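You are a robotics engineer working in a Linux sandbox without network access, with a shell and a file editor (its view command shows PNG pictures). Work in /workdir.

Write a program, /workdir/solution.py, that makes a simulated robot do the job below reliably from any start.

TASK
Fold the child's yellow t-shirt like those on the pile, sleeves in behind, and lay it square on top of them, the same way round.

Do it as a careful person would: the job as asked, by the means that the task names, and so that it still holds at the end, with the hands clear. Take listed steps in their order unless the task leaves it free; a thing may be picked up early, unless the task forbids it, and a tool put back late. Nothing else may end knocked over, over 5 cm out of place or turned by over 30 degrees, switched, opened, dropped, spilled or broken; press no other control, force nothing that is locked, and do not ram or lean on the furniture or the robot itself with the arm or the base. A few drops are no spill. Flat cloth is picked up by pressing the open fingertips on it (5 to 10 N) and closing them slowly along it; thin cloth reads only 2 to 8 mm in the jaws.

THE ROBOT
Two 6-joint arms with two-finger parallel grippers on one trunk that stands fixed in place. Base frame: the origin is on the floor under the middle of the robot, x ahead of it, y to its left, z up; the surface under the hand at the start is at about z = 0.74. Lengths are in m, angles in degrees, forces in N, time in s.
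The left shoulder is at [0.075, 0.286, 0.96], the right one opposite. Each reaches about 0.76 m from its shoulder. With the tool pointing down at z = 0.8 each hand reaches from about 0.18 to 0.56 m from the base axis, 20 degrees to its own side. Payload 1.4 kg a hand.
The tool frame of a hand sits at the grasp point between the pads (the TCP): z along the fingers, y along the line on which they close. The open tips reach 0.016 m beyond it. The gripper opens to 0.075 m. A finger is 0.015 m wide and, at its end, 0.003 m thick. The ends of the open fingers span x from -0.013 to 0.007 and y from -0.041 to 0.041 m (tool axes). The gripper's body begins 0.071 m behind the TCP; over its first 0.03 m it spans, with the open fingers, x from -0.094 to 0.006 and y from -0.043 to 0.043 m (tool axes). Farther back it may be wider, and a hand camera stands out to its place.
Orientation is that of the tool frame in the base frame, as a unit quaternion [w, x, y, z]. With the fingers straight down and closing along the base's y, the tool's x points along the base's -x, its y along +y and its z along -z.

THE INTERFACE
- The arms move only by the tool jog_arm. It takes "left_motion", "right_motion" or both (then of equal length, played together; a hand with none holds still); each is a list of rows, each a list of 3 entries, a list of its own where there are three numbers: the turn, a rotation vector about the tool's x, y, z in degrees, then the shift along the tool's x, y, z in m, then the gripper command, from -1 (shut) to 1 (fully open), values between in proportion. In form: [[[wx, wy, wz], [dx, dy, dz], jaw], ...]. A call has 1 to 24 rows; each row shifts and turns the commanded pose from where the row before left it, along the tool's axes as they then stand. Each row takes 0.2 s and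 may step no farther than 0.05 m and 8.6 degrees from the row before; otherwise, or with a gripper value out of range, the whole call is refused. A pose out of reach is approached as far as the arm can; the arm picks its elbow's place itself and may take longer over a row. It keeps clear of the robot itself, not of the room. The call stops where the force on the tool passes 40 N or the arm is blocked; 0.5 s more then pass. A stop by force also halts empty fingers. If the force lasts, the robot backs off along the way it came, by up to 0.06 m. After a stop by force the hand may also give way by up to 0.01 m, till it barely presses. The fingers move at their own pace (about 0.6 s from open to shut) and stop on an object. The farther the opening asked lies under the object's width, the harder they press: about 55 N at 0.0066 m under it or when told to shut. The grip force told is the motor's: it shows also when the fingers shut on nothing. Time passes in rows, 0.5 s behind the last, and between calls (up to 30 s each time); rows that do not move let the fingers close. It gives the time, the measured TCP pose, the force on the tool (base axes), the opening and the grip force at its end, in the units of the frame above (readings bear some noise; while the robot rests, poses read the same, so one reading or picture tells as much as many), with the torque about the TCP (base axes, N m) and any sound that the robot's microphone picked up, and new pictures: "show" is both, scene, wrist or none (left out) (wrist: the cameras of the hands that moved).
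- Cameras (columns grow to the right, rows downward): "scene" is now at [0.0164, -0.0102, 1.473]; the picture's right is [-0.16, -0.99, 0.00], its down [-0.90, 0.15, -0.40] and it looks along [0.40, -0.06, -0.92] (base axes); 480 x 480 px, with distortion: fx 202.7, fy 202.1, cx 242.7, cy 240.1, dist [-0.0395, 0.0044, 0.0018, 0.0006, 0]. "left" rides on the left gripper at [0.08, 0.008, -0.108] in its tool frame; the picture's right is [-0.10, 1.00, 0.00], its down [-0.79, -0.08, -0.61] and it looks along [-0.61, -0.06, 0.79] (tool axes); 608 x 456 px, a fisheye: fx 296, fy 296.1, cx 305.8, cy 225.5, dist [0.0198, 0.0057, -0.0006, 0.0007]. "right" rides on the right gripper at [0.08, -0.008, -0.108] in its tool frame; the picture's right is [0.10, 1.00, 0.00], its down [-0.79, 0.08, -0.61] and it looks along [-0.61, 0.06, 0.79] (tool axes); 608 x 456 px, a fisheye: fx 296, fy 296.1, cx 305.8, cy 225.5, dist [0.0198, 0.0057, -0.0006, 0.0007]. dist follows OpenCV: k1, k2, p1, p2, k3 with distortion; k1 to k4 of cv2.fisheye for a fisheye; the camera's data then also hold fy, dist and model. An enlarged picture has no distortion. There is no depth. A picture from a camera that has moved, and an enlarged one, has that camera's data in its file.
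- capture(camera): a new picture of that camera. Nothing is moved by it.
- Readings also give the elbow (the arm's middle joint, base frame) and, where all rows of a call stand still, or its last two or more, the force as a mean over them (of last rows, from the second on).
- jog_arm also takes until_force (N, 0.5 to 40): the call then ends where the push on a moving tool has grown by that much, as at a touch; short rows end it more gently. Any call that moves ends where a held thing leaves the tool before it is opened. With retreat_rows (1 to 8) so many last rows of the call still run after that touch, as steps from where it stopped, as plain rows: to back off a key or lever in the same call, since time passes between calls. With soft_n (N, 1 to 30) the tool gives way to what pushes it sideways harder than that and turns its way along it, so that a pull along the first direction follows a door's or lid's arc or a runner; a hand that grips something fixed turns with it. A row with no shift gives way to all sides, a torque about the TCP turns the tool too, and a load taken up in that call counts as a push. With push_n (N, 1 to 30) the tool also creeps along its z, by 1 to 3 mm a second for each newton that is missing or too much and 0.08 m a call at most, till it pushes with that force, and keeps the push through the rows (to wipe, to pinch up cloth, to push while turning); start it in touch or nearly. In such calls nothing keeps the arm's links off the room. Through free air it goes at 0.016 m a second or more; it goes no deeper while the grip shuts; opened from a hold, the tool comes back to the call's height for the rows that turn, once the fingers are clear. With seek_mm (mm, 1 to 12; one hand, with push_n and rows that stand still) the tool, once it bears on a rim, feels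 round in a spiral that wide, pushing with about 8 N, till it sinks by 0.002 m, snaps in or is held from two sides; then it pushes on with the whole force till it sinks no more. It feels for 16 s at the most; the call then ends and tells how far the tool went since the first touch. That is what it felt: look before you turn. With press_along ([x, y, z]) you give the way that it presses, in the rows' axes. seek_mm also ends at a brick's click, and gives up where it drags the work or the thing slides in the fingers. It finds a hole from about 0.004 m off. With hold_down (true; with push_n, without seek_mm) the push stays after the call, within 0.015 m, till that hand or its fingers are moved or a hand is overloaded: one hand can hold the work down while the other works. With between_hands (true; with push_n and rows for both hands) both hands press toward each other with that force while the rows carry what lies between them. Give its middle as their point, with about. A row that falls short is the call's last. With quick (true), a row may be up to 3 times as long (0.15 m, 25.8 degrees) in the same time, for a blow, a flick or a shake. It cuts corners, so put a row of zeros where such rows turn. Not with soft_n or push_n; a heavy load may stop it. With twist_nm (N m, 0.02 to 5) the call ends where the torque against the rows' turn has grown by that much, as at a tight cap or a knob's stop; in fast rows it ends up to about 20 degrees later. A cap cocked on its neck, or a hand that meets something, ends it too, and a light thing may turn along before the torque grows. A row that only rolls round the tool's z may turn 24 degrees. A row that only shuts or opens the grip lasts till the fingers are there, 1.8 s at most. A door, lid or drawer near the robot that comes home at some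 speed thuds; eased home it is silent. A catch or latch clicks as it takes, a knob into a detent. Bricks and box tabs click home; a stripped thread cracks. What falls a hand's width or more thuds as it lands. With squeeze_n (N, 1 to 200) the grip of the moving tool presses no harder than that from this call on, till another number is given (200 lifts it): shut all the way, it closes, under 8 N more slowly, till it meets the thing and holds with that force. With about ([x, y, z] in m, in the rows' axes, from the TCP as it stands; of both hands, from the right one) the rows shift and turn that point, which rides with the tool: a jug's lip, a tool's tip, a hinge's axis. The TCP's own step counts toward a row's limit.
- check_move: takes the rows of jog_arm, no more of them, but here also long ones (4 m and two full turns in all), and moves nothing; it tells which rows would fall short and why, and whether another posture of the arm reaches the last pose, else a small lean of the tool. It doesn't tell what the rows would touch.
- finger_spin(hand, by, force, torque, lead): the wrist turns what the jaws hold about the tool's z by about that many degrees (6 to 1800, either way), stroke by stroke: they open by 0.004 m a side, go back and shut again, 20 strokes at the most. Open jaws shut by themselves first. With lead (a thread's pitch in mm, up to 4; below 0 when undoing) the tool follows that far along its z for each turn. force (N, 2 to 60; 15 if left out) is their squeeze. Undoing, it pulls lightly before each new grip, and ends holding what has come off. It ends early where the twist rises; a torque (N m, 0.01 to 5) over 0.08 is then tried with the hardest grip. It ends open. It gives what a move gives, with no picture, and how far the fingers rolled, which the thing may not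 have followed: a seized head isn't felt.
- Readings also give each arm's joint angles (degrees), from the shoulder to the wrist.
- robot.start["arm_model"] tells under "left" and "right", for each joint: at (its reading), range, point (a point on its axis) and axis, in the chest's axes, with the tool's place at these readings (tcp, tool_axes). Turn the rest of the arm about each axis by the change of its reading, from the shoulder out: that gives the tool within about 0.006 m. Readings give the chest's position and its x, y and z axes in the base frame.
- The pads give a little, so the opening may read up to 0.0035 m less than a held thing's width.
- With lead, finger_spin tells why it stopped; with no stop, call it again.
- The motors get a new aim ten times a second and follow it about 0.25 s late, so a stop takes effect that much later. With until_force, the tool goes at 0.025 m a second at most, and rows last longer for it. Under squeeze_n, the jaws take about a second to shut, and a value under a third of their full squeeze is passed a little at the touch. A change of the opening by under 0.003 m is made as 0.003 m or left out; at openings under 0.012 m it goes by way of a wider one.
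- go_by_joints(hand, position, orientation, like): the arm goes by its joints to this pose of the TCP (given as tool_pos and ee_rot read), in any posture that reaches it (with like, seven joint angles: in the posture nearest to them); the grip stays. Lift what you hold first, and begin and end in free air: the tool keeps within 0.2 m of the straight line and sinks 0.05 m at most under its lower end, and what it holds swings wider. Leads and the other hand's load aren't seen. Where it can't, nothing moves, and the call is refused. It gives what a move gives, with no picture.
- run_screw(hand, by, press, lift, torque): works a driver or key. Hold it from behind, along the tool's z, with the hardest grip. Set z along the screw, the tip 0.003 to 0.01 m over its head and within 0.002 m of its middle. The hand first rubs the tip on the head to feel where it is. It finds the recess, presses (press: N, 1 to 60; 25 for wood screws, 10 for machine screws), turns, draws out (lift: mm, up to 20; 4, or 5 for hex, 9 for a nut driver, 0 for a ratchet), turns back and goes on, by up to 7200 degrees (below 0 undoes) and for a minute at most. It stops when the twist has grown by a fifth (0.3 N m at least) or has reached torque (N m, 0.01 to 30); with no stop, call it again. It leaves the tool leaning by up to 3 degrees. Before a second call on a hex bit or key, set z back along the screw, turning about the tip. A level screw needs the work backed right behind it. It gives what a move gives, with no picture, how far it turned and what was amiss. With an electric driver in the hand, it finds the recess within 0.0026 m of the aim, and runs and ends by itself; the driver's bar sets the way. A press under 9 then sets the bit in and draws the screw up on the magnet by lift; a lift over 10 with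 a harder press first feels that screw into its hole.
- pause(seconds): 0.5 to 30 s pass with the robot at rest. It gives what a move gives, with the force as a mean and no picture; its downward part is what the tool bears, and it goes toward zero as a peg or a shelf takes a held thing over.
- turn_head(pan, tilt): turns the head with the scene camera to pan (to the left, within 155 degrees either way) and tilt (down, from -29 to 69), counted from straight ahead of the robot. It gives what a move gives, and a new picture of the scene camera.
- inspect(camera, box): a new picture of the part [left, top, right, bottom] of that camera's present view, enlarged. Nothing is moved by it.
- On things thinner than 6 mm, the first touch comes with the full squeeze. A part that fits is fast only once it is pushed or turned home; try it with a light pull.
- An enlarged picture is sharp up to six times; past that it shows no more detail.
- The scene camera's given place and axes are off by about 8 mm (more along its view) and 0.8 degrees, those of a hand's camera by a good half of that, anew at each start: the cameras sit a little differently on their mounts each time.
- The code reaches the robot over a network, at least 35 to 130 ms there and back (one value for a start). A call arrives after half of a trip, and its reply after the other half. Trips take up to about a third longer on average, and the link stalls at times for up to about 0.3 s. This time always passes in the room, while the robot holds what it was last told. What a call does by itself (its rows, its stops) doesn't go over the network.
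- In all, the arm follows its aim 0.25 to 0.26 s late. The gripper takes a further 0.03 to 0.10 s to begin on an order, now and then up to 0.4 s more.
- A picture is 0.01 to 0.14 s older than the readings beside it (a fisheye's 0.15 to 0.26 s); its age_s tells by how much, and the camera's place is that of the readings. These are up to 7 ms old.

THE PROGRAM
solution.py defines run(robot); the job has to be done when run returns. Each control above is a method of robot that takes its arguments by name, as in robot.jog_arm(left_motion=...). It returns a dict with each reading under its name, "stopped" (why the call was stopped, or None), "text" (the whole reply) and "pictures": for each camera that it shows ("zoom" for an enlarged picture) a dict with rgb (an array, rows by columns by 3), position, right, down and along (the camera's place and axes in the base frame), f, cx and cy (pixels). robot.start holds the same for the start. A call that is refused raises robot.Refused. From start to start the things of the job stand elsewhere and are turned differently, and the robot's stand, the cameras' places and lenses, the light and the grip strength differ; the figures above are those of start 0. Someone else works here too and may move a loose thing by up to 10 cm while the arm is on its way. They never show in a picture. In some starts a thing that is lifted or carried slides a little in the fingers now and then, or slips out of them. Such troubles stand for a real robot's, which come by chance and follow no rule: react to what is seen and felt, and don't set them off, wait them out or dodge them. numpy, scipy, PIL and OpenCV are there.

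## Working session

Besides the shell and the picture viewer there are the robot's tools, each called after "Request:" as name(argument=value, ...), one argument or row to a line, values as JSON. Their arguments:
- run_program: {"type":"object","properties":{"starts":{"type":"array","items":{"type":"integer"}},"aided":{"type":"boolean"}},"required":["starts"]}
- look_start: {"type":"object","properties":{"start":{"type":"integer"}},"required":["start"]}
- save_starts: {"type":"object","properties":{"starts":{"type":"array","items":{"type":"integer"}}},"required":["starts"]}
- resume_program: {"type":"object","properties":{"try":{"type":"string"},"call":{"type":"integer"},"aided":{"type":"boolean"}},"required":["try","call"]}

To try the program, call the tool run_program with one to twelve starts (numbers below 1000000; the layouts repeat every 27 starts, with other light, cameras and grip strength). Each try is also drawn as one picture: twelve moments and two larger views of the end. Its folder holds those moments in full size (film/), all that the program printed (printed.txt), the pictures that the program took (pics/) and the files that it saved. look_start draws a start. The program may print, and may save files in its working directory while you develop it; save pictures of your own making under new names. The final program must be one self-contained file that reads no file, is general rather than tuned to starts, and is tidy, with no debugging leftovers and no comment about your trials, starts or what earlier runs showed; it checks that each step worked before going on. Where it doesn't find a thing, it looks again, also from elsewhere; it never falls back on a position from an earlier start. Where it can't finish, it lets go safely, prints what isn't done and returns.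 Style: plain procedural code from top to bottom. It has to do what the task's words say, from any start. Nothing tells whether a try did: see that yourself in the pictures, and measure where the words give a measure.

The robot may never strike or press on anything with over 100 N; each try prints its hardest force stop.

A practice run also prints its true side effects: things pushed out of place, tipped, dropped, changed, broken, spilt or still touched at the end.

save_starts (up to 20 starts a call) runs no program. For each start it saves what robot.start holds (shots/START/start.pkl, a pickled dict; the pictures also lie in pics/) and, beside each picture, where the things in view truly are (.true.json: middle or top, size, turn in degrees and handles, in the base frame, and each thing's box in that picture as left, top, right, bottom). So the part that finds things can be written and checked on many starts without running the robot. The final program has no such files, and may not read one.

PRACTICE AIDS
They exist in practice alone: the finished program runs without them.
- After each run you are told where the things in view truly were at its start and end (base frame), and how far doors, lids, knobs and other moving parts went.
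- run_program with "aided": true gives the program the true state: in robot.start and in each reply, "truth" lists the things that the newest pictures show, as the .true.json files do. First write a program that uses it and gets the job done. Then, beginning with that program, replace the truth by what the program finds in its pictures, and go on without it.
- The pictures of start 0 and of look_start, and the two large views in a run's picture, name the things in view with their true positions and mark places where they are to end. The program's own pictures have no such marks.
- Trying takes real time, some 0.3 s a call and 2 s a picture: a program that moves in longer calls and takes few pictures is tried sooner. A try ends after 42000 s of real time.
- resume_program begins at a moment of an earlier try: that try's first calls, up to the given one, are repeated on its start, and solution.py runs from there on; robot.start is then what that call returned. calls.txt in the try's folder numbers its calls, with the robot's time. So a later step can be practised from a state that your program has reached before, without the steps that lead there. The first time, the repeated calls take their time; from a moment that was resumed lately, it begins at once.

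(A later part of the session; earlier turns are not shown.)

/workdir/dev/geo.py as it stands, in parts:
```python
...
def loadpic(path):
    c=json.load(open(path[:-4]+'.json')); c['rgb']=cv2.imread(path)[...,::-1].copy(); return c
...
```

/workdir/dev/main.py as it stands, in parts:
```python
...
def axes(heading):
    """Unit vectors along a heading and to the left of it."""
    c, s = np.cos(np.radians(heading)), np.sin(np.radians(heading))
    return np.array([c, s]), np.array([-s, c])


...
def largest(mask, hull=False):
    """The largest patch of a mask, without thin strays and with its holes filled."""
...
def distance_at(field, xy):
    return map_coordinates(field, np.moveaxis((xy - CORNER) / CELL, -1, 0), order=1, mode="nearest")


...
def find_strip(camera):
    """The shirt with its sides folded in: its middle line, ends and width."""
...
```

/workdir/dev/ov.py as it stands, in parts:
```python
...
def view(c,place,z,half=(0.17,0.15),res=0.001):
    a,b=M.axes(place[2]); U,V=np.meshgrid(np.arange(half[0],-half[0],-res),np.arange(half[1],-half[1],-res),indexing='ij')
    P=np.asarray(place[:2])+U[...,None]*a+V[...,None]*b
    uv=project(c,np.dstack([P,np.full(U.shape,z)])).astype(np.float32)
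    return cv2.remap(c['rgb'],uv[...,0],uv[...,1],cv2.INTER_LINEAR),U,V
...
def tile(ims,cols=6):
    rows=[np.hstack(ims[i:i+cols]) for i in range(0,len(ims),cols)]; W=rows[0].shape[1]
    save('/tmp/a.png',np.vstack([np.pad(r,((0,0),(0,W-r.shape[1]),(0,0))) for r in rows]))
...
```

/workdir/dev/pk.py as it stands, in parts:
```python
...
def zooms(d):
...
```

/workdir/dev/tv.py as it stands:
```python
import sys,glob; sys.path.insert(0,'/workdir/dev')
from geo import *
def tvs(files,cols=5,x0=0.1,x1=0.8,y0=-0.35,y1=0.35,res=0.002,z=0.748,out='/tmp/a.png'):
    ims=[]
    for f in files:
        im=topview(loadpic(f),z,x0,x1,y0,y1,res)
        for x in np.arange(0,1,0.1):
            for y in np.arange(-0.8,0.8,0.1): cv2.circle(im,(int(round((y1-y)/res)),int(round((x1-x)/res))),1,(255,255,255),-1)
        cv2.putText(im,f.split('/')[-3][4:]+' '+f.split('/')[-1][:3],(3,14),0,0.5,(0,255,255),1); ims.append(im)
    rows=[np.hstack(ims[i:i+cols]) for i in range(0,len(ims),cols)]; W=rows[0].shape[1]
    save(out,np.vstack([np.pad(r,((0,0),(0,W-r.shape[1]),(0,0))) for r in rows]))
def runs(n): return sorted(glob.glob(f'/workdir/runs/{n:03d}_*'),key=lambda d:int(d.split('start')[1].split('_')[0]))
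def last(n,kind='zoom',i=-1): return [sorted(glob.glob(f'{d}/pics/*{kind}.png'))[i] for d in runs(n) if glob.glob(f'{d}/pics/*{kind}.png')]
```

```bash
cd /workdir; sed -n 420,720p dev/main.py
```

```text
def find_pile(camera):
    return footprint(camera, "teal", PILE_TOP)


def find_loaded_pile(camera):
    return footprint(camera, "either", PILE_TOP + 0.008)


def find_packet(camera):
    """The points that the yellow shirt covers on top of the pile."""
    points = GRID[largest(from_above(camera, colours(camera)["yellow"], PILE_TOP + 0.013), hull=True)]
    return {"points": points} if len(points) * CELL**2 > 0.025 else None


def find_table(camera):
    """Distances from the edge of the table top."""
    return distances(from_above(camera, largest(colours(camera)["red"], hull=True), TABLE))


def look(robot, middle=(0.45, -0.1), radius=0.72):
    """An enlarged scene picture of a stretch of the table."""
    corners = [at(np.add(middle, (dx, dy)), TABLE) for dx in (-0.3, 0.3) for dy in (-radius, radius)]
    pixels = pixels_of(now["scene"], np.array(corners))
    half = min(np.ptp(pixels, axis=0).max() / 2, 239)
    centre = np.clip((pixels.min(0) + pixels.max(0)) / 2, half, 479 - half)
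    box = [int(a) for a in (*(centre - half), *(centre + half))]
    return robot.inspect(camera="scene", box=box)["pictures"]["zoom"]


def turn_head(robot, pan, tilt):
    now.update(robot.turn_head(pan=pan, tilt=tilt))
    now["scene"] = now["pictures"]["scene"]


def search(robot, finder, name, *near):
    """Look where the thing should be, then over the whole table from three sides."""
    found = finder(look(robot, *near))
    if found is None:
        for pan, tilt in ((-25, 52), (25, 52), (0, 60)):
            turn_head(robot, pan, tilt)
            found = finder(look(robot)) or found
    if found is None:
        raise Unfinished(f"the {name} can't be made out")
    return found


def hand_error(robot, hand, garment):
    """How far the hand truly lies from its reading (shift, turn), judged by the garment's
    edges in its own camera. None if they aren't where the scene camera saw them."""
    camera = robot.capture(camera=hand)["pictures"][hand]
    tool, origin, rays = pose(hand)[0], np.array(camera["position"]), edge_rays(camera, garment["colour"])

    def misfit(error, rays):
        turn = Rotation.from_rotvec(error[3:])
        eye, turned = tool + error[:3] + turn.apply(origin - tool), turn.apply(rays)
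        gaps = [distance_at(garment["edges"], meet(eye, turned, z)) for z in garment["levels"]]
        return np.min(gaps, 0) * np.abs(rays[:, 2])**1.5 * 1000

    def fit(error):
        usual, near = np.array([0.012, 0.012, 0.006, 0.05, 0.05, 0.05]), rays
        for gate, scale in ((30, 4), (10, 1.5), (4, 1)):
            near = rays[np.abs(misfit(error, rays)) < gate]
            if len(near) < 80:
                return 0, error
            error = least_squares(lambda e: np.r_[misfit(e, near), np.tile(e / usual, len(near) // 12)], error,
                                  loss="soft_l1", f_scale=scale, x_scale=usual).x
        return np.mean(np.abs(misfit(error, rays)) < 3), error

    if len(rays) < 80:
        return None
    matched, error = max((fit(np.array([0, y, 0, 0, 0, 0.0])) for y in (0, -0.035, 0.035)), key=lambda result: result[0])
    now["fit"] = hand, error, matched, 0
    if matched < 0.5 or np.linalg.norm(error[:3]) > 0.08 or np.linalg.norm(error[3:]) > 0.25:
        return None
    return error[:2], Rotation.from_rotvec(error[3:]).as_matrix()


def error_over_pile(robot, hand, pile):
    """Like hand_error, and kept for later."""
    error = hand_error(robot, hand, pile)
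    if error:
        now[hand + "_errors"].append((error[0], bearing(error[1][:, 0])))
    return error


def usual_error(hand):
    """The mean of the hand's errors over the pile, in place and heading."""
    shifts, yaws = zip(*now[hand + "_errors"] or [(np.zeros(2), 0)])
    return np.mean(shifts, 0), swung(np.mean(yaws))


# ---------------------------------------------------------------- cloth

def pinch(robot, grips, opening, rolls, inward):
    """Press the open fingertips on the cloth and close them, till both its layers are held. rolls are the
    sideways leans that bring each hand's fingertips truly level. At an edge, each new try goes farther inward."""
    for attempt in range(4):
        high, low = {}, {}
        for hand, (xy, yaw, tilt) in grips.items():
            level = tipped(np.clip(rolls[hand], -7, 7), yaw + 90) @ aim(yaw, tilt)
            xy = xy - attempt * inward * axes(yaw)[1]
            high[hand], low[hand] = ((at(xy, TABLE + above) - level @ TIP, level, opening) for above in (0.035, 0.012))
        if attempt:
            move(robot, high)
        move(robot, high, low, step=0.03)
        before = {hand: pose(hand) for hand in grips}
        down = -np.mean([turn[2] for _, turn in before.values()], axis=0)
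        rows = [row(w) for w in [opening] * 5 + list(np.linspace(opening, 0, 4))]
        if not jog(robot, dict.fromkeys(grips, rows), push_n=T['push'] + min(attempt, 2), press_along=down.tolist()):
            set_jaws(robot, grips, 0)
        least = BOTH_LAYERS if attempt < 3 else EMPTY
        grips = {hand: grips[hand] for hand in grips if not least <= now[hand + "_grip_width"] < 0.015}
        if not grips:
            return
        set_jaws(robot, grips, opening)
        if not inward:
            opening = min(opening + 0.008, FULL)
            for hand in grips:  # a hand is drawn toward the finger that bears harder: raise that one
                rolls[hand] += np.clip((pose(hand)[0] - before[hand][0]) @ before[hand][1][:, 1] * 400, -4, 4)
    raise Unfinished("the fingers get no hold of the cloth")


def take(robot, garment, wanted, opening, likely=None, inward=0.0):
    """Take hold as wanted, {hand: (spots, yaw, tilt)}. Gives {hand: (true xy, yaw, the hand's shift from its
    reading)}, or None if the garment isn't where it was seen and no shift is likely."""
    grips = {hand: pinching(hand, *wanted[hand]) for hand in wanted}
    reach_over(robot, {hand: tips_at(hand, at(xy, TABLE + 0.08), aim(yaw, tilt), opening)
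                       for hand, (xy, yaw, tilt) in grips.items()})
    rolls, held = {}, {}
    for hand, (spots, yaw, tilt) in wanted.items():
        shift, skew = hand_error(robot, hand, garment) or (likely, np.eye(3))
        if shift is None:
            return None
        xy, yaw, _ = grips[hand] = pinching(hand, [xy - shift for xy in spots], yaw, tilt)
        rolls[hand] = -T['level'] * np.degrees(np.arcsin(skew[2, :2] @ axes(yaw)[1]))
        held[hand] = xy + shift, yaw, shift
    pinch(robot, grips, opening, rolls, inward)
    return held


def carry_cloth(robot, *keys, step, **options):
    """Move the cloth with both hands. Gives how much nearer together they should keep, if it pulls hard."""
    move(robot, *keys, step=step, **options)
    if min(now[hand + "_grip_width"] for hand in HANDS) < EMPTY:
        raise Unfinished("the shirt slipped out of the fingers")
    between = pose("left")[0] - pose("right")[0]
    span, asked = np.linalg.norm(between), np.linalg.norm(keys[-1]["left"][0] - keys[-1]["right"][0])
    pull = np.subtract(now["right_force"], now["left_force"]) @ between / span / 2
    return max(asked - span, 0) + 0.004 * (pull - 1.5) if pull > 2 else 0


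def take_fold_line(robot):
    """Take the open shirt at both ends of its left fold line. Gives the shirt and the holds."""
    for _ in range(3):
        shirt = search(robot, find_shirt, "open yellow shirt")
        heading, (along, across) = shirt["heading"], axes(shirt["heading"])
        near = [shirt["hem"] + (0.035 + 0.005 * i) * along + T['vn'] * across for i in range(4)]
        held = take(robot, shirt, {"right": (near, heading, 0)}, T['w'])
        if held:
            break
        stand_aside(robot)
    else:
        raise Unfinished("the shirt isn't where it was seen")
    # A shirt that lies too far for the left hand is drawn nearer, in line with its middle so that it doesn't turn.
    far, turn = shirt["hem"] + T['uf'] * along + T['vf'] * across, aim(heading, 41)
    draws = np.outer(np.arange(0, 0.075, 0.01), axes(heading + 156)[0])
    draw = next((d for d in draws if in_reach("left", at(far + d, TABLE) - turn @ TIP, turn)), draws[-1])
    shirt["edges"] = np.roll(shirt["edges"], np.round(draw / CELL).astype(int), (0, 1))
    held["right"] = (held["right"][0] + draw, *held["right"][1:])
    # The right wrist leans out of the left arm's way.
    position, turn = pose("right")[0] + at(draw, 0.04), aim(held["right"][1], 30, 90)
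    drawn = [{"right": reaching("right", position - 0.015 * UP, pose("right")[1], 0)}] * bool(draw.any())
    move(robot, *drawn, {"right": reaching("right", position + at(0.015 * (along - across), 0), turn, 0)}, step=0.03)
    spots = [far + draw - 0.01 * i * along for i in range(7)]
    return shirt, held | take(robot, shirt, {"left": (spots, heading, 33)}, T['w'], likely=held["right"][2])


def fold_sleeves(robot):
    """Lift the shirt by its left fold line and lay it crosswise as a strip, sleeves behind."""
    shirt, held = take_fold_line(robot)
    span = np.linalg.norm(held["left"][0] - held["right"][0]) + 0.004
    swing = {hand: held[hand][1] - shirt["heading"] for hand in HANDS}
    lane, lane_left = axes(LANE)
    leftward = np.clip((held["left"][2] - held["right"][2])[1] / 2, -0.005, 0.02)  # shares out the reach that errors cost
    end = np.array([max(T['lane'], shirt["hem"][0] + 0.075), 0.027 + leftward]) + T['vn'] * lane_left

    def hold(xy, heading, height, tilt=20, extra=0.0, opening=0.0):
        along, across = axes(heading)
        return {"right": reaching("right", at(xy, TABLE + height), aim(heading + swing["right"]), opening),
                "left": reaching("left", at(xy + span * along - extra * across, TABLE + height + extra),
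                                 aim(heading + swing["left"], tilt), opening)}

    def over_lane(out, height, extra=0.0, opening=0.0):
        return hold(end - out * lane_left, LANE, height, extra=extra, opening=opening)

    top, turning, out, extra, lead = T['top'], T['hrev'], T['back'], T['more'], T['lead']
    heading = shirt["heading"] + 17
    start = held["left"][0] - (span + 0.03) * axes(heading)[0]
    span -= carry_cloth(robot, hold(start, heading, 0.10, 33), hold(np.array([0.25, start[1] / 2 - 0.04]), 25, 0.2, 33),
                        hold(np.array([0.26, -0.08]), 35, 0.31, 33), hold(np.array([0.27, -0.09]), 50, 0.35, 30),
                        hold(np.array([0.29, -0.04]), 70, top, 25), over_lane(-lead, top), step=0.035)
    # Going out lays down the lower sleeve; coming back covers it and turns the other one under.
    span -= carry_cloth(robot, *[over_lane((out + lead) * s - lead, top + (turning - top) * s, extra * s)
                                 for s in (1 / 3, 2 / 3, 1)], step=0.033)
    for shares in ((0.25, 0.5), (0.75, 1)):
        keys = [over_lane(out + (0.02 - out) * s, turning + (0.035 - turning) * s, extra * (1 - s)) for s in shares]
        span -= carry_cloth(robot, *keys, *[over_lane(0, 0.028)] * (1 in shares), step=0.03)
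    set_jaws(robot, HANDS, 0.03)
    move(robot, over_lane(-0.02, 0.045, opening=0.03), over_lane(-0.025, 0.12, opening=0.03))
    stand_aside(robot)


def look_at_strip(robot):
    return search(robot, find_strip, "shirt with its sleeves folded in", (0.4, 0.2), 0.36)


def shifts_over_pile(robot, pile):
    """How far each hand truly lies from its reading when it is over the pile's folded end."""
    heading, (along, across) = pile["place"][2], axes(pile["place"][2])
    views = {"right": (-0.10 * along + 0.07 * across, aim(heading, T['tilt'])),
             "left": (-0.04 * along - 0.06 * across, aim(heading - 205))}
    shifts = {}
    for hand, (xy, turn) in views.items():
        reach_over(robot, {hand: tips_at(hand, at(pile["place"][:2] + xy, PILE_TOP + 0.10), turn, T['w'])})
        shifts[hand] = (error_over_pile(robot, hand, pile) or usual_error(hand))[0]
        stand_aside(robot)
    return shifts


def take_middle(robot):
    """Take the strip by both edges halfway along it. Gives the strip and the holds."""
    likely = None
    for _ in range(3):
        strip = look_at_strip(robot)
        heading, (along, across) = strip["heading"], axes(strip["heading"])
        middle = strip["hem"] + (strip["length"] / 2 + T['bias']) * along
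        band = strip["points"][np.abs((strip["points"] - middle) @ along) < 0.012] - middle
        low, high = np.percentile(band @ across, [1, 99])
        held = take(robot, strip, {"left": ([middle + (low + T['inside']) * across], heading - 180, T['tilt']),
                                   "right": ([middle + (high - T['inside']) * across - 0.005 * i * along for i in range(6)], heading, T['tilt'])}, T['w2'], likely=likely, inward=0.009)
        if held:
            return strip, held
        likely = np.zeros(2)
        stand_aside(robot)
    raise Unfinished("the strip isn't where it was seen")


def trailing(robot, pile, level):
    """How far to the left of the pile's middle line the shoulders of the drawn shirt trail."""
    camera = look(robot, pile["place"][:2] + 0.1 * axes(pile["place"][2])[0], 0.3)
    points = GRID[largest(from_above(camera, colours(camera)["yellow"], level))] - pile["place"][:2]
    if len(points) * CELL**2 < 0.01:
        return 0
    along, across = np.array(axes(pile["place"][2])) @ points.T
    far, near = np.percentile(across[np.abs(along - np.percentile(along, 99.5) + 0.048) < 0.022], [1, 99])
    return near - max(near - far, 0.172) / 2  # the left arm may hide the far edge


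def fold_onto_pile(robot, pile):
    """Draw the strip's middle over its hem onto the pile, low enough for the side folds to stay shut."""
    end_shift = shifts_over_pile(robot, pile)
    strip, held = take_middle(robot)
    tips = {hand: fingertips(hand)[:2] + held[hand][2] for hand in HANDS}
    half = abs((tips["right"] - tips["left"]) @ axes(strip["heading"])[1]) / 2 + T['half']
    leeway = lead = 0
    start = (held["left"][0] + held["right"][0]) / 2
    end = pile["place"][:2] + [T['short'] - pile["length"] / 2, T['side']] @ np.array(axes(pile["place"][2]))
    way = np.linalg.norm(end - start)

    def hold(gone, height, apart=0.0, opening=0.0):
        def blend(first, last):
            return first + (last - first) * gone / way

        # Drawn with the hands nearer together, the side folds don't flare out behind them.
        spread = half + apart - T['narrow'] * np.interp(gone, [0, 0.05, way - 0.105, way - 0.045], [0, 1, 1, 0])
        lean = {"right": np.clip(700 * (0.08 - spread), 8, 26) + leeway,  # keeps the wrists apart
                "left": -np.clip(700 * (0.056 - spread), 0, 15)}
        key, heading = {}, blend(strip["heading"], pile["place"][2])
        for hand in HANDS:
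            aside = [blend(0, -0.003) + lead / 2, spread] @ np.array(axes(heading))
            xy = blend(start, end) - SIDE[hand] * aside - blend(held[hand][2], end_shift[hand])
            droop = 0.09 * max(np.linalg.norm(xy - shoulder(hand)[:2]) - 0.39, 0)
            yaw = held[hand][1] + heading - strip["heading"]
            turn = tipped(lean[hand], heading - 90) @ aim(yaw, T['tilt'])
            position, turn, _ = tips_at(hand, at(xy, TABLE + height + droop), turn, opening, toward=yaw)
            position[2] = max(position[2], PILE_TOP + 0.07 - (turn @ EYE)[2])  # the camera clears the pile
            key[hand] = position, turn, opening
        return key

    high, low = T['h'], PILE_TOP - TABLE + T['hend']
    stages = ([(0.05, 0.055), (0.09, 0.07), (0.17, T['h1']), (0.25, high)], [(way - 0.17, high), (way - 0.105, high)],
              [(way - 0.075, high - 0.005), (way - 0.045, high - 0.012)], [(way - 0.022, low + 0.01), (way, low)])
    for number, stage in enumerate(stages):
        # The hand that leads draws the shoulders over to its side.
        if number == 2:
            lead = np.clip(T['gain'][0] * (trailing(robot, pile, PILE_TOP + 0.003) - 0.012), -0.02, 0.02)
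        elif number == 3:
            lead = np.clip(lead + T['gain'][1] * (trailing(robot, pile, PILE_TOP + 0.013) - 0.003), -0.028, 0.028)
        try:
            half -= carry_cloth(robot, *[hold(*point) for point in stage], step=0.025) / 2
        except Unfinished:  # the wrists may have met: lean farther and go on
```

```bash
cd /workdir; sed -n 720,1000p dev/main.py; cat dev/g5.py; cat dev/h.py
```

```text
        except Unfinished:  # the wrists may have met: lean farther and go on
            leeway += 10
            position, turn = pose("right")
            move(robot, {"right": (position, tipped(10, LANE - 90) @ turn, 0)})
            carry_cloth(robot, hold(*stage[-1]), step=0.025)
    # The fingers stroke their pleats outward as they open.
    set_jaws(robot, HANDS, 0.013)
    move(robot, hold(way, low - 0.004, 0.014, 0.016), hold(way, low, 0.022, 0.025), hold(way, low + 0.08, 0.026, 0.025), step=0.02)
    stand_aside(robot)


def packet_offset(robot, pile):
    """How far the worst edge of the folded shirt lies from that of the pile under it."""
    packet = search(robot, find_packet, "folded shirt", pile["place"][:2], 0.3)
    points = (packet["points"] - pile["place"][:2]) @ np.array(axes(pile["place"][2])).T
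    edges = np.percentile(points, [0.2, 99.8], axis=0)
    return np.abs(edges - np.outer([-0.5, 0.5], [pile["length"], pile["width"]])).max()


# ---------------------------------------------------------------- the pile

def curvature(face):
    """Of the pile's outline, per metre. A face is given as the heading of a push on it, from the pile's own."""
    return np.select([face == 0, face == 180], [4, 7], 1)


def slid(place, face, offset, length, veer=0.75):
    """Where a push leaves the pile. It slides square to the face pushed, veering with
    its curve, and turns with the push's offset to the left of its middle."""
    x, y, heading = place
    turn = np.degrees(-offset * length / GYRATION**2)
    course = heading + face + turn / 2 - np.degrees(veer * offset * curvature(face))
    dx, dy = length * np.sinc(turn / 360) * axes(course)[0]
    return x + dx, y + dy, heading + turn


def contact(size, place, face, offset):
    """The point on the pile's face at which it is pushed."""
    along, across = axes(place[2] + face)
    dx, dy = offset * across - np.where(face % 180, size["width"], size["length"]) / 2 * along
    return place[0] + dx, place[1] + dy


def pushers(undercuts):
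    """Ways of holding a hand to push along the base's x, as (cost, hand, turn, opening), best first.
    With an undercut only the tips touch the pile, at its lowest shirt. Spread fingers keep its heading."""
    ways = []
    for hand in HANDS:
        for upright, leaned, extra in undercuts:
            ways.append((1 + extra, hand, aim(180, -upright), FULL))
            ways += [(1 + extra + abs(lean) / 150, hand, tipped(lean, 90) @ aim(180, -leaned), 0) for lean in (20, -20, 38, -38)]
    return sorted(ways, key=lambda way: way[0] - 3 * way[3])


def chart_pushers(ways, free):
    """For each of SPOTS and each heading in steps of 10 degrees, a bit for each way
    of holding a hand that can push from there."""
    chart = np.zeros((*SPOTS.shape[:2], 36), np.int64)
    for i in range(36):
        along = axes(10 * i)[0]
        room = free(SPOTS - 0.04 * along, 0.015, 0.015)
        tips = np.c_[SPOTS[room] - 0.015 * along, np.full(room.sum(), TABLE + 0.006)]
        for bit, (_, hand, turn, _) in enumerate(ways):
            turn = swung(10 * i) @ turn
            position = tips - turn @ TIP
            clear = position[:, 0] + (BODY @ turn[0]).min() - 0.025 * max(along[0], 0) > STAND
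            chart[room, i] |= (clear & in_reach(hand, position, turn, 104)).astype(np.int64) << bit
    return chart


def pushes_from(place, size, ways, chart, count):
    """A range of pushes from a place, or from arrays of places. Gives the pushes (way, face, offset,
    length), their costs, and their outcomes (how sure, and the cell of PLACES where they end)."""
    face, share, length = np.meshgrid([0, 90, 180, 270], np.linspace(-1, 1, count),
                                      np.r_[0, np.linspace(0.11, 0.46, 2 * count)**2], indexing="ij")
    offset = share * (np.where(face % 180, size["length"], size["width"]) / 2 - 0.042)
    after = slid(place, face, offset, length)
    i, j = (np.clip(np.round((a - low) / (5 * CELL)).astype(int), 0, most - 1)
            for a, low, most in zip(contact(size, after, face, offset * 0.85), CORNER, chart.shape))
    bits = np.bitwise_and.accumulate(chart[i, j, np.round((after[2] + face) / 10).astype(int) % 36], -1)
    way = np.frexp(bits & -bits * (length > 0))[1] - 1  # the best of those that serve all along the push; -1 for none
    cost, spread = np.array([(way[0], way[3]) for way in ways] + [(HOPELESS, 0)], np.float32).T
    doubt = length / np.where(spread[way] > 0, np.where(face % 180, 0.14, 0.08), 0.045)
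    cells = [np.clip((a - low) / step, 0, most - 1)
             for a, low, step, most in zip(after, PLACES[0, 0, 0], PLACE_STEP, PLACES.shape)]
    return (way, face, offset, length), cost[way] + 2 * length + doubt**2 / 6, [np.minimum(doubt, 2), *cells]


def plan_pushes(size, ways, chart, room, misfit, noise):
    """The cost still to be expected after a push aimed at each of PLACES, for three grades of doubt."""
    moves = []
    for x, y, heading in np.moveaxis(PLACES, (2, 3), (0, 1)):
        _, cost, cells = pushes_from((x[:, :1, None, None, None], y[:1, :, None, None, None], heading[0, 0]), size, ways, chart, 7)
        index = np.ravel_multi_index([np.round(c).astype(int) for c in cells], (3, *room.shape))
        moves.append((cost.astype(np.float16), index.astype(np.int32)))
    value = np.minimum(misfit(PLACES), HOPELESS)
    for sweep in range(11):
        value = np.where(room, value, HOPELESS).astype(np.float32)
        expected = np.array([gaussian_filter(value, [0.004, 0.004, 2.3] / PLACE_STEP * scatter * noise, mode="constant", cval=HOPELESS)
                             for scatter in (1, 1.5, 2.8)])
        value = np.minimum(value, np.dstack([(cost + expected.take(index)).min((2, 3, 4)) for cost, index in moves]))
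    return expected


def push_pile(robot, size, pile, way, face, offset, length, error):
    """Make one push, given the hand's error or None to have it measured. Tells whether the push was
    "made" or "hindered", or that the pile stayed "unseen": it isn't where the scene camera saw it."""
    hand, turn, opening = way
    shift, skew = error or (np.zeros(2), np.eye(3))
    aside, bulge = offset * (0.75 if opening else 1), curvature(face)

    def key(gone, height, ahead=0.0):
        place = slid(pile["place"], face, offset, max(gone, 0), veer=0)
        ahead += min(gone, 0) - (0.009 if opening else 0.003) + bulge * aside**2 / 2 + 0.005 * (face == 180)
        xy = np.array(contact(size, place, face, aside)) + ahead * axes(place[2] + face)[0] - shift
        facing = skew.T @ swung(place[2] + face - np.degrees(bulge * aside)) @ turn
        position, facing, _ = tips_at(hand, at(xy, height), facing, opening, most=20)
        position[0] = max(position[0], STAND - 0.008 - (BODY @ facing[0]).min())
        return {hand: (position, facing, opening)}

    try:
        reach_over(robot, key(-0.04, TABLE + 0.11) if error else key(0, TABLE + 0.125, 0.03))
    except Unfinished:
        return "hindered"
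    error = error or error_over_pile(robot, hand, pile)
    if not error:
        return "unseen"
    shift, skew = error
    for behind in (0.04, 0.065):
        # The tips feel for the table, twice, since the joints' friction can feign a touch.
        # If they land on the pile, they try farther back.
        made = try_move(robot, key(-behind, TABLE + 0.09), key(-behind, TABLE + 0.02), step=0.03)
        for force in (6, 5)[:2 * made]:
            jog(robot, rows_through([key(-behind, TABLE - 0.02)], 0.004), until_force=force)
        made = made and fingertips(hand)[2] < TABLE + 0.018
        if made or not try_move(robot, key(-behind, TABLE + 0.09)):
            break
    # They ride just above it, below the second shirt, and higher if they catch. Each stage
    # starts from the measured pose, which takes up the arm's lag.
    height = min(fingertips(hand)[2], TABLE + 0.007) + T['hover']
    stops = [-behind, *np.linspace(-0.015, length - 0.008, 2 + int(length / 0.06)), length]
    for begin, end in zip(stops, stops[1:]):
        keys = [key(gone, height) for gone in np.linspace(begin, end, 3 + int((end - begin) / 0.018))[1:]]
        made = made and (jog(robot, rows_through(keys, 0.03), until_force=T['guard']) or bool(now["stopped"]))
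        if now["stopped"] or (begin < -0.02 and now[hand + "_force"][2] > 4):
            height += 0.003
    position, turn = pose(hand)
    back = -0.025 * axes(slid(pile["place"], face, offset, length)[2] + face)[0]
    back[0] = max(back[0], 0.29 - position[0])
    try_move(robot, *[{hand: reaching(hand, position + at(back, up), turn, opening, most=20)} for up in (0.012, 0.11)])
    return "made" if made else "hindered"


def look_at_pile(robot, expected):
    """Where the pile lies, allowing for how askew the yellow shirt lies on it."""
    pile = search(robot, find_loaded_pile if now["loaded"] else find_pile, "pile", expected[:2], 0.3)
    pile["place"][2] -= now["askew"]
    return pile


def slide_pile(robot, home, pile, misfit, strip=None):
    """Push the pile, looking after each push, till another isn't worth its cost. Gives where it then lies."""
    table = find_table(look(robot))

    def free(xy, from_edge, from_strip):
        return (distance_at(table, xy) < -from_edge) & (not strip or distance_at(strip["edges"], xy) > from_strip)

    ways, noise = (pushers(T['ul']), 1.6) if now["loaded"] else (pushers(T['uu']), 1)
    chart = chart_pushers(ways, free)
    room = np.dstack([free(PLACES[:, :, 0, :2], 0.05, 0.15)] * PLACES.shape[2])
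    expected = plan_pushes(home, ways, chart, room, misfit, noise)
    result, slack, twists = None, 0.0, {}  # what pushes lack in length and overdo in turn is learnt as they go
    for _ in range(20):
        pushes, cost, outcomes = pushes_from(pile["place"], home, ways, chart, 15)
        cost = cost + map_coordinates(expected, outcomes, order=1)
        if misfit(pile["place"]) < min(cost.min(), 8) or cost.min() >= HOPELESS:
            break
        way, face, offset, length = (a.flat[cost.argmin()] for a in pushes)
        _, hand, turn, opening = ways[way]
        kind = face, offset > 0, opening
        # The yellow shirt's soft outline is no gauge for the hand's error.
        error = usual_error(hand) if now["loaded"] or result == "unseen" else None
        now['slack'], now['twist'] = slack, twists.get(kind, 0)
        result = push_pile(robot, home, pile, (hand, swung(-twists.get(kind, 0)) @ turn, opening), face, offset, length + slack, error)
        stand_aside(robot)
        aimed = np.array(slid(pile["place"], face, offset, length * (result != "unseen")))
        pile = look_at_pile(robot, aimed)
        lacking = (aimed - pile["place"])[:2] @ axes(aimed[2] + face)[0]
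        home["touched"] = home["touched"] or result != "unseen"
        if not home["touched"]:  # where someone else has put it is where it belongs
            home.update(pile)
        elif result == "made" and abs(lacking) < 0.025:
            slack = np.clip(slack + 0.4 * lacking, -0.008, 0.015)
            if opening:
                twists[kind] = np.clip(twists.get(kind, 0) + 0.6 * (pile["place"][2] - aimed[2]), -12, 12)
        elif result != "unseen" and lacking > length / 2:
            # That hand can't push from here: plan anew without it.
            near = np.linalg.norm(SPOTS - contact(home, pile["place"], face, offset), axis=-1) < 0.04
            alike = np.abs(wrap(10 * np.arange(36) - pile["place"][2] - face)) < 25
            chart[near[..., None] & alike] &= sum(1 << bit for bit, other in enumerate(ways) if other[1] != hand)
            expected = plan_pushes(home, ways, chart, room, misfit, noise)
    if misfit(pile["place"]) > 20:
        raise Unfinished("the pile doesn't come to its place")
    return pile


def bring_pile(robot, home, strip):
    """Bring the pile into the strip's line, its collar end a little below the hem."""
    along, across = axes(strip["heading"])
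    goal = np.r_[strip["hem"] - (T['gap'] + home["length"] / 2) * along, strip["heading"]]

    def misfit(places):
        off = places - goal
        aside = off[..., :2] @ across + np.radians(off[..., 2]) * home["length"] / 2
        return 2 * np.linalg.norm([off[..., :2] @ along / 0.025, aside / 0.011, off[..., 2] / 8], axis=0)**4

    return slide_pile(robot, home, home, misfit, strip)


def return_pile(robot, home, pile):
    """Slide the pile, the yellow shirt on it, back to where it stood, the same way round.
    Gives by how much its outline has grown on the way."""
    def misfit(places):
        return 2 * np.linalg.norm((places - home["place"]) / [0.03, 0.03, 20], axis=-1)**4

    now["loaded"] = True
    before = look_at_pile(robot, pile["place"])
    now["askew"] = np.clip(before["place"][2] - pile["place"][2], -12, 12)
    before["place"][2] -= now["askew"]
    after = slide_pile(robot, home, before, misfit)
    return max(after["length"] - before["length"], after["width"] - before["width"])


# ---------------------------------------------------------------- the job

def let_go(robot):
    """Lower whatever the hands hold, open them and take them away."""
    holding = [hand for hand in HANDS if now[hand + "_asked"] == 0 and now[hand + "_grip_width"] > EMPTY]
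    if holding:
        drop = max(min(fingertips(hand)[2] for hand in holding) - PILE_TOP - 0.03, 0)
        try_move(robot, {hand: (pose(hand)[0] - drop * UP, pose(hand)[1], 0) for hand in holding}, until_force=12)
        set_jaws(robot, holding, 0.03)
    try_move(robot, {hand: (pose(hand)[0] + 0.06 * UP, pose(hand)[1], now[hand + "_asked"]) for hand in HANDS})
    stand_aside(robot)


def run(robot):
    now.update(robot.start, left_asked=FULL, right_asked=FULL, left_errors=[], right_errors=[], loaded=False, askew=0.0)
    left_to_do = "the shirt isn't folded and isn't on the pile"
    try:
        turn_head(robot, 0, 60)
        stand_aside(robot)
        fold_sleeves(robot)
        strip = look_at_strip(robot)
        if not (0.12 < strip["widths"].min() and strip["widths"].max() < 0.23 and 0.38 < strip["length"] < 0.48):
            raise Unfinished("the sides didn't fold in evenly")

        left_to_do = "the shirt isn't halved and on the pile, and the pile may be out of its place"
        home = search(robot, find_pile, "pile", (0.42, -0.45), 0.36) | {"touched": False}
        pile = bring_pile(robot, home, strip)
        fold_onto_pile(robot, pile)
        offset = packet_offset(robot, pile)
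        if offset > 0.08:
            raise Unfinished("the shirt didn't come to lie on the pile")

        left_to_do = "the pile isn't back in its place"
        offset = max(offset, return_pile(robot, home, pile))
        if offset > 0.025:
            print(f"Not done: the shirt is on the pile, but an edge is {100 * offset:.1f} cm off.")
        else:
            print("Done: the shirt is folded and lies square on the pile.")
    except (Unfinished, robot.Refused) as trouble:
        print(f"Not done: {left_to_do} ({trouble}).")
        try:
            let_go(robot)
        except robot.Refused as refusal:
            print(f"The hands could not be taken away ({refusal}).")
import sys,re,os; sys.path.insert(0,'/workdir/dev')
from ov import *
from scipy.spatial.transform import Rotation
def fproj(c,P):
    K,D,B=M.lens(c); X=(P-np.array(c['position']))@B.T
    return cv2.fisheye.projectPoints(X.reshape(-1,1,3),np.zeros(3),np.zeros(3),K,D[:4])[0].reshape(-1,2)
def grips(d):
    L=open(d+'/log.txt').read().split('\n'); i=[i for i,l in enumerate(L) if 'pause reach_over<take<take_middle' in l][-1]
    out={}
    z=zooms(d); strip=M.find_strip(loadpic([a for a in z if 'look_at_strip<take_middle' in a[1] or 'search<look_at_strip' in a[1]][-1][0]))
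    k=int(os.path.basename([a for a in z if 'search<look_at_strip' in a[1]][-1][0])[:3])
    for j,h in ((1,'left'),(2,'right')):
        n=[float(x) for x in re.findall(r'-?\d+\.?\d*',L[i+j])]; p=np.array(n[:3]); q=n[-4:]
        f=[f for f in sorted(glob.glob(d+f'/pics/*_{h}.png')) if int(os.path.basename(f)[:3])>k][0]
        out[h]=(p,q,loadpic(f))
    return strip,out,L[i:]
if __name__=='__main__':
  ims=[]
  for d in runs(int(sys.argv[1])):
    if d[-3:] not in sys.argv[2:]: continue
    strip,G,L=grips(d)
    for h,(p,q,c) in G.items():
        M.now.update({h+'_tool_pos':p,h+'_ee_rot':q})
        class R:
            def capture(s,camera): return {'pictures':{camera:c}}
        M.hand_error(R(),h,strip); e=M.now['fit'][1]; T=Rotation.from_rotvec(e[3:])
        P=M.GRID[np.abs(strip['edges'])<0.0012]; P=np.c_[P,np.full(len(P),0.745)]
        uv=fproj(c,T.inv().apply(P-p-e[:3])+p); im=c['rgb'].copy()
        for u,v in uv:
            if 0<=u<608 and 0<=v<456: im[int(v),int(u)]=(0,255,255)
        Rm=M.pose(h)[1]; tips=fproj(c,p+np.array([[-.003,.025,.016],[-.003,-.025,.016]])@Rm.T)
        for u,v in tips: cv2.circle(im,(int(u),int(v)),2,(0,255,0),-1)
        cv2.putText(im,f"{d[-3:]} {h} {(e[:3]*1000).round()} {np.degrees(e[3:]).round(1)}",(3,14),0,0.5,(0,255,255),1); ims.append(im)
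    print(d[-3:],*[re.sub(r'\s+',' ',l)[:95] for l in L[7:16] if l.startswith('     ')],sep='\n   ')
  tile(ims,2 if len(ims)<6 else 3)
s=open('/workdir/dev/main.py').read()
def rep(a,b,n=1):
    global s
    assert s.count(a)>=1,a
    s=s.replace(a,b) if n==0 else s.replace(a,b,n)
def between(a,b,new):
    global s
    i=s.index(a); j=s.index(b,i); s=s[:i]+new+s[j:]
def done(): open('/workdir/dev/main.py','w').write(s)
```

```bash
cd /workdir; python3 dev/g5.py 43 408 421 428; cat dev/ov.py; cat dev/pk.py; cat dev/wrap.py
```

```text
408
    l p=[0.47 0.268 0.77 ] e=[-3. -4. 2.] rot=[-1. 1. -0.] F=[-1.1, -0.3, 0.6] w=50.0
    r p=[0.317 0.269 0.769] e=[-1. 1. 4.] rot=[0. 0. 0.] F=[0.1, -1.3, 2.4] w=50.0
    l p=[0.464 0.267 0.758] e=[ -6. -1. -12.] rot=[-1. 2. 0.] F=[-2.0, 1.0, 9.6] w=6.3
    r p=[0.332 0.283 0.766] e=[15. 14. -2.] rot=[ 4. -4. -1.] F=[2.0, -1.6, 8.0] w=3.2
    l p=[0.402 0.016 0.848] e=[ 4. 3. -12.] rot=[ 0. -4. -2.] F=[-3.3, 1.0, -0.3] w=3.5
    r p=[0.301 0. 0.852] e=[-6. -9. -3.] rot=[-4. 4. 0.] F=[0.4, 1.2, -1.0] w=3.2
421
    l p=[0.456 0.244 0.769] e=[-2. -2. 2.] rot=[-1. 0. 0.] F=[-0.6, 0.3, 0.5] w=50.2
    r p=[0.306 0.239 0.771] e=[-1. 3. 4.] rot=[0. 0. 0.] F=[-0.2, -1.4, 4.2] w=50.0
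    l p=[0.448 0.243 0.758] e=[ -8. -1. -11.] rot=[-0. 2. 0.] F=[-1.5, 1.5, 9.5] w=5.9
    r p=[0.315 0.249 0.77 ] e=[ 9. 10. -1.] rot=[ 3. -2. -0.] F=[2.6, -1.3, 7.9] w=3.2
    l p=[0.429 0.001 0.857] e=[ 6. 0. -6.] rot=[-0. -4. -2.] F=[-2.7, 2.4, 0.0] w=3.1
    r p=[ 0.325 -0.028 0.851] e=[-7. -8. -4.] rot=[-3. 3. -1.] F=[0.4, 1.9, 0.0] w=3.2
428
    l p=[0.464 0.192 0.769] e=[-2. -0. 2.] rot=[ 0. 1. -0.] F=[-0.4, -0.3, 2.1] w=49.8
    r p=[0.303 0.21 0.774] e=[-3. 1. 6.] rot=[-0. 0. 1.] F=[-1.7, -1.5, 13.3] w=49.8
    l p=[0.457 0.188 0.759] e=[ -8. -4. -10.] rot=[-1. 2. 0.] F=[-0.3, -0.4, 8.7] w=7.0
    r p=[0.311 0.216 0.774] e=[9. 6. 1.] rot=[ 2. -2. -0.] F=[-0.1, -2.5, 9.1] w=3.2
    l p=[ 0.446 -0.06 0.861] e=[ 5. -3. -6.] rot=[-0. -4. -2.] F=[-2.6, 2.1, 0.0] w=3.3
    r p=[ 0.338 -0.06 0.845] e=[-5. -6. -9.] rot=[-2. 2. -1.] F=[1.7, 0.8, -0.8] w=3.0
import sys,re; sys.path.insert(0,'/workdir/dev')
from pk import *
import main as M
def view(c,place,z,half=(0.17,0.15),res=0.001):
    a,b=M.axes(place[2]); U,V=np.meshgrid(np.arange(half[0],-half[0],-res),np.arange(half[1],-half[1],-res),indexing='ij')
    P=np.asarray(place[:2])+U[...,None]*a+V[...,None]*b
    uv=project(c,np.dstack([P,np.full(U.shape,z)])).astype(np.float32)
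    return cv2.remap(c['rgb'],uv[...,0],uv[...,1],cv2.INTER_LINEAR),U,V
def box(im,half=(0.17,0.15),res=0.001):
    for L,W,col in((0.1145,0.0945,(0,255,255)),(0.1395,0.1195,(255,255,255))):
        p=lambda u,v:(int((half[1]-v)/res),int((half[0]-u)/res))
        m=np.zeros(im.shape[:2],np.uint8); cv2.rectangle(m,p(L,W),p(-L,-W),1,1); m[::2,::2]=0; im[m>0]=col
def stats(im,U,V):
    try: return stats0(im,U,V)
    except Exception: return 'n/a'
def stats0(im,U,V):
    m=M.colours({'rgb':im}); y=M.largest(m['yellow']); u,v=U[y],V[y]
    band=lambda u0:np.percentile(v[abs(u-u0)<0.008],[99.5,0.5])*1000
    ub=lambda v0:u[abs(v-v0)<0.008].min()*1000
    ap=M.largest(M.largest(y,hull=True)&m['red'])
    return f"u {u.min()*1000:.0f}..{u.max()*1000:.0f} v {v.max()*1000:.0f}..{v.min()*1000:.0f} L {np.ptp(u)*1000:.0f} W {np.ptp(v)*1000:.0f} fold l/r {ub(0.06):.0f} {ub(-0.06):.0f} sides@fold {band(-0.08).round()} @sh {band(0.06).round()} apple v {V[ap].mean()*1000:.0f}"
def tile(ims,cols=6):
    rows=[np.hstack(ims[i:i+cols]) for i in range(0,len(ims),cols)]; W=rows[0].shape[1]
    save('/tmp/a.png',np.vstack([np.pad(r,((0,0),(0,W-r.shape[1]),(0,0))) for r in rows]))
if __name__=='__main__':
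  ims=[]
  for n in map(int,sys.argv[1:]):
    for d in runs(n):
        z=zooms(d); k=[i for i,(f,l,seen) in enumerate(z) if 'packet_offset' in l or ('search<fold_onto_pile' in l)]
        if not k: continue
        k=k[0]; before=[a for a in z[:k] if 'look_at_pile' in a[1]][-1]; pile=M.find_pile(loadpic(before[0])); strip=M.find_strip(loadpic([a for a in z[:k] if 'look_at_strip' in a[1]][-1][0]))
        im,U,V=view(loadpic(z[k][0]),pile['place'],0.795); a,b=M.axes(pile['place'][2]); s=strip['hem']-pile['place'][:2]
        print(d[-3:],f"strip hd {strip['heading']-pile['place'][2]:+.0f} hem u {s@a*1000:.0f} v {s@b*1000:+.0f} |",stats(im,U,V))
        box(im); cv2.putText(im,d.split('start')[1],(3,14),0,0.5,(0,255,255),1); ims.append(im)
  tile(ims)
import sys,re; sys.path.insert(0,'/workdir/dev')
from tv import *
def zooms(d):
    L=[l for l in open(d+'/log.txt').read().split('\n') if l.startswith('#')]
    Z=sorted(glob.glob(d+'/pics/*zoom.png')); out=[]; k=0; seen=[]
    for l in L:
        if ' inspect ' in l:
            if k<len(Z): out.append((Z[k],l,list(seen)))
            k+=1; seen=[]
        else: seen.append(l)
    return out
if __name__=='__main__':
    n=int(sys.argv[1]); fs=[]
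    for d in runs(n):
        z=zooms(d)
        for i,(f,l,seen) in enumerate(z):
            if any('carry_cloth<fold_onto_pile' in s for s in seen): fs.append(f)
    print(fs)
    tvs(fs,4,0.2,0.56,-0.32,0.16,0.001,0.79)


# ---- dev wrapper
import sys, time, traceback
np.set_printoptions(precision=3, suppress=True, linewidth=200)
T0 = time.time()
def note(*a):
    with open('log.txt', 'a') as f: print(*a, file=f)
class Proxy:
    def __init__(s, r): s.r = r; s.start = r.start; s.Refused = r.Refused; s.n = 0
    def __getattr__(s, name):
        def call(**k):
            f = sys._getframe(1); names = []
            while f and f.f_code.co_name != 'run': names.append(f.f_code.co_name); f = f.f_back
            names = [a for a in names if a not in ('jog', 'try_move', 'move', '<dictcomp>', 'w')]
            before = {h: pose(h) for h in HANDS}
            r = getattr(s.r, name)(**k); s.n += 1
            t = f"#{s.n} {name} {'<'.join(names[:3])} t={r.get('time_s')} real={time.time()-T0:.0f}" + (f" STOP={r['stopped']}" if r.get('stopped') else '')
            if name == 'pause': t += ''.join(f"\n     {h[0]} p={np.array(r[h+'_tool_pos'])} F={r[h+'_force']} q={r[h+'_joint angles']} rot={r[h+'_ee_rot']}" for h in HANDS)
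            if name == 'jog_arm':
                for h in HANDS:
                    if h + '_motion' not in k: continue
                    p, R = before[h]
                    for w, d, j in k[h + '_motion']: p = p + R @ d; R = R @ Rotation.from_rotvec(w, degrees=True).as_matrix()
                    q = np.array(r[h + '_tool_pos'])
                    t += f"\n     {h[0]} p={q} e={((q-p)*1000).round()} rot={np.degrees(Rotation.from_matrix(Rotation.from_quat(np.roll(r[h+'_ee_rot'],-1)).as_matrix()@R.T).as_rotvec()).round()} F={r[h+'_force']} w={r[h+'_grip_width']*1000:.1f}"
                if 'short' in r['text']: t += '\n     TEXT ' + ' | '.join(l for l in r['text'].split('\n') if 'short' in l)[:300]
            note(t); return r
        return call
def spy(name, show):
    f = globals()[name]
    def w(*a, **k):
        r = f(*a, **k); note('   >', name, show(r, a)); return r
    globals()[name] = w
brief = lambda r, a: r and {k: np.round(v, 3).tolist() for k, v in r.items() if k not in ('edges', 'points', 'levels', 'colour')}
for _n in ('find_shirt', 'find_strip', 'find_pile', 'find_loaded_pile'): spy(_n, brief)
spy('hand_error', lambda r, a: (a[1], 'ok' if r else 'BAD', now.get('fit') and ((now['fit'][1][:3]*1000).round(), np.degrees(now['fit'][1][3:]).round(1), np.round(now['fit'][2:], 2))))
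def _pp(r, a):
    size, pile, way, face, offset, length = a[1:7]; f = way[1][:, 2]
    length -= now['slack']; now['last'] = pile['place'].copy(), face, offset, length
    return r, f"{way[0][0]}{'w' if way[2] else ''}({np.degrees(np.arcsin(f[0])):.0f},{np.degrees(np.arcsin(f[1])):.0f})@{face:.0f}/{offset*100:.0f}/{length*100:.1f}{now['slack']*1000:+.0f}t{now['twist']:+.0f}"
spy('push_pile', _pp)
def _lp(r, a):
    if 'last' not in now: return r['place']
    p, face, off, L = now.pop('last'); want = slid(p, face, off, L); e = r['place'] - want
    return r['place'], 'err n,t,deg', (np.array(axes(want[2] + face)) @ e[:2] * 1000).round(), round(e[2], 1)
spy('look_at_pile', _lp)
spy('packet_offset', lambda r, a: round(r, 3))
spy('return_pile', lambda r, a: round(r, 3))
import pickle
_he = hand_error
def hand_error(robot, hand, garment):
    r = _he(robot, hand, garment)
    return r
_fp = fold_onto_pile
def above(robot, place):
    for side in (1,):
        reach_over(robot, {'right': tips_at('right', at(place[:2] - 0.0 * axes(place[2])[0], 0.95), aim(place[2] - 45, -20), FULL)})
        robot.capture(camera='right')
    stand_aside(robot)
def fold_onto_pile(robot, pile):
    _fp(robot, pile)
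job = run
def run(robot):
    n = which(robot); T.update(VAR.get(n, {})); note('variant', n, VAR.get(n))
    robot = Proxy(robot)
    try: job(robot)
    except Exception as e:
        note('FAIL', traceback.format_exc()[-900:]); print('FAIL', e)
    try: look(robot, (0.42, -0.35), 0.45)
    except Exception: pass
    note('END', now['time_s'], round(time.time() - T0))
spy('trailing', lambda r, a: round(r, 4))
spy('carry_cloth', lambda r, a: round(r, 4))
_rp = return_pile
def return_pile(robot, home, pile):
    return 0 if T.get('stop') else _rp(robot, home, pile)
```

View /tmp/a.png

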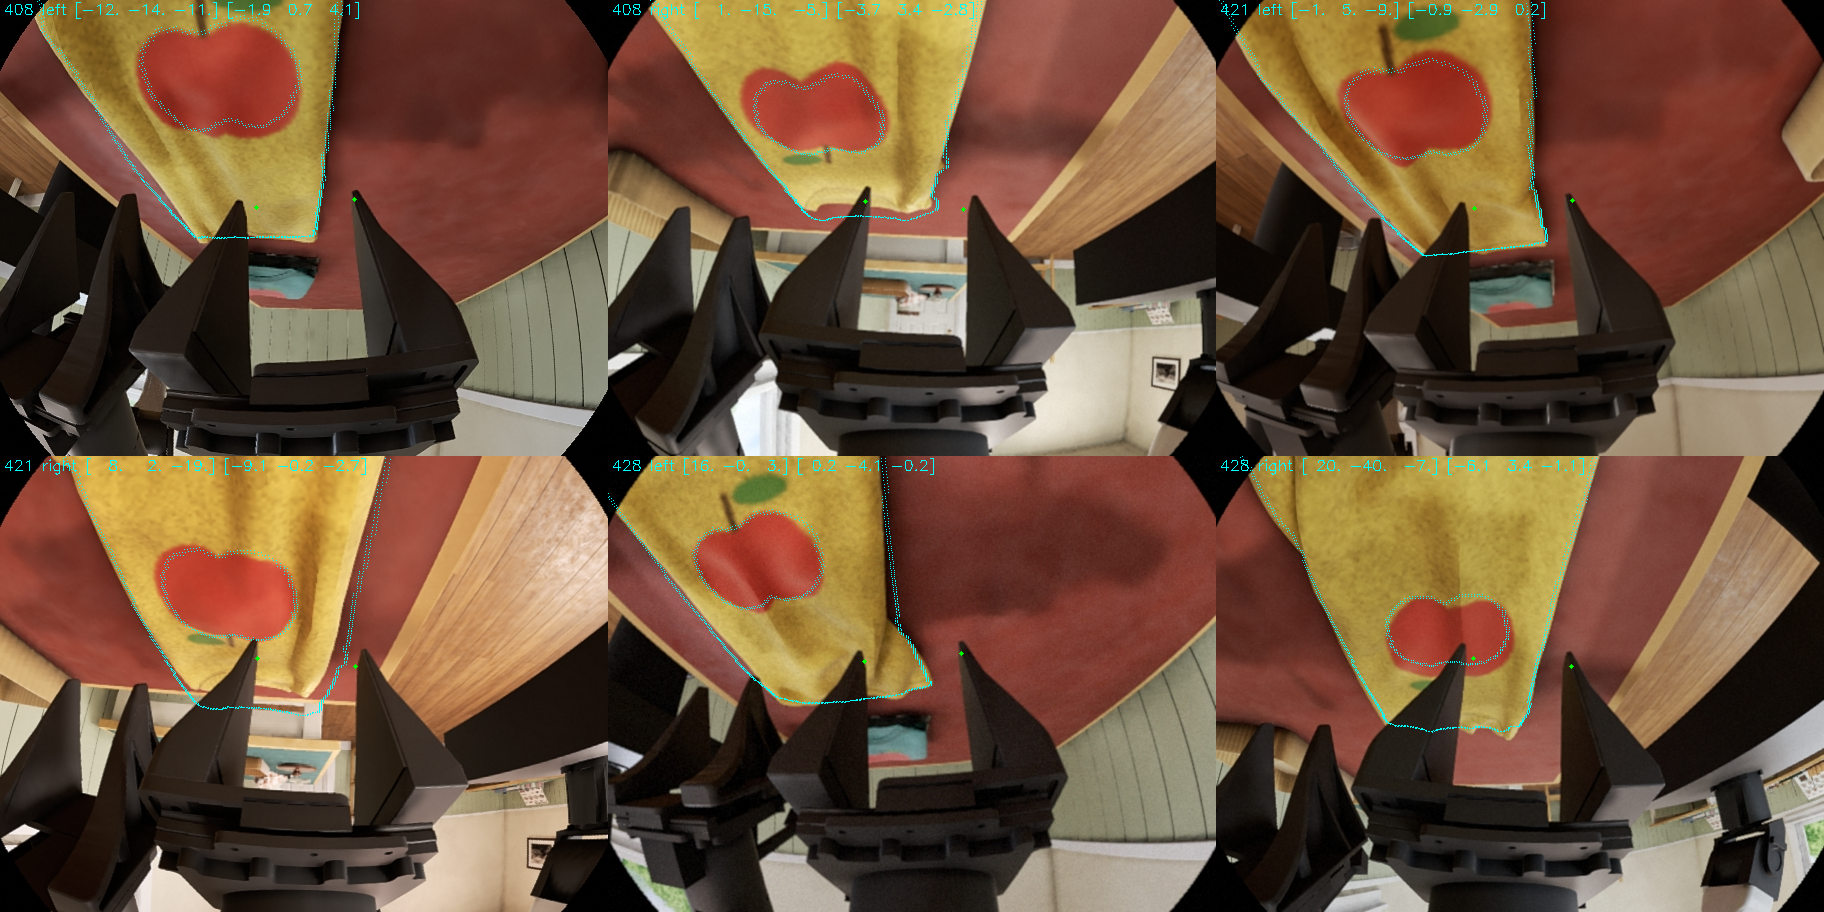

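```bash
cd /workdir; cat > dev/g6.py <<'E'
import sys; sys.path.insert(0,'/workdir/dev')
from g5 import *
ims=[]
for d in runs(int(sys.argv[1])):
    z=zooms(d); a=[a for a in z if 'search<look_at_strip' in a[1]]
    if len(a)<2: continue
    c=loadpic(a[-1][0]); s=M.find_strip(c); al=M.axes(s['heading'])[0]
    pl=np.r_[s['hem']+0.27*al,s['heading']]
    im,U,V=view(c,pl,0.748,half=(0.1,0.11),res=0.0008)
    P=pl[:2]+U[...,None]*al+V[...,None]*M.axes(s['heading'])[1]
    dd=M.distance_at(s['edges'],P); im[np.abs(dd)<0.0004]=(0,255,255)
    m=(dd>0)&(abs(V)<0.065); m=M.largest(m)
    print(d[-3:],c['rgb'].shape,'apple u',(np.array([U[m].min(),U[m].max(),U[m].mean()])*1000+270).round(),'v',(np.array([V[m].min(),V[m].max()])*1000).round(),'len',round(s['length'],3))
    cv2.putText(im,d[-3:],(3,14),0,0.5,(0,255,255),1); ims.append(im)
tile(ims)
E
python3 dev/g6.py 43
```

```text
406 (480, 480, 3) apple u [197. 284. 241.] v [-56.  38.] len 0.427
408 (480, 480, 3) apple u [196. 277. 237.] v [-61.  32.] len 0.423
415 (480, 480, 3) apple u [200. 292. 245.] v [-53.  48.] len 0.442
419 (480, 480, 3) apple u [198. 285. 242.] v [-52.  42.] len 0.428
420 (480, 480, 3) apple u [201. 288. 244.] v [-52.  40.] len 0.429
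421 (480, 480, 3) apple u [196. 280. 237.] v [-49.  43.] len 0.417
422 (480, 480, 3) apple u [189. 274. 232.] v [-55.  32.] len 0.411
423 (480, 480, 3) apple u [196. 283. 239.] v [-55.  42.] len 0.431
424 (480, 480, 3) apple u [192. 280. 235.] v [-53.  40.] len 0.425
428 (480, 480, 3) apple u [196. 276. 236.] v [-39.  59.] len 0.417
430 (480, 480, 3) apple u [196. 282. 239.] v [-47.  44.] len 0.43
```

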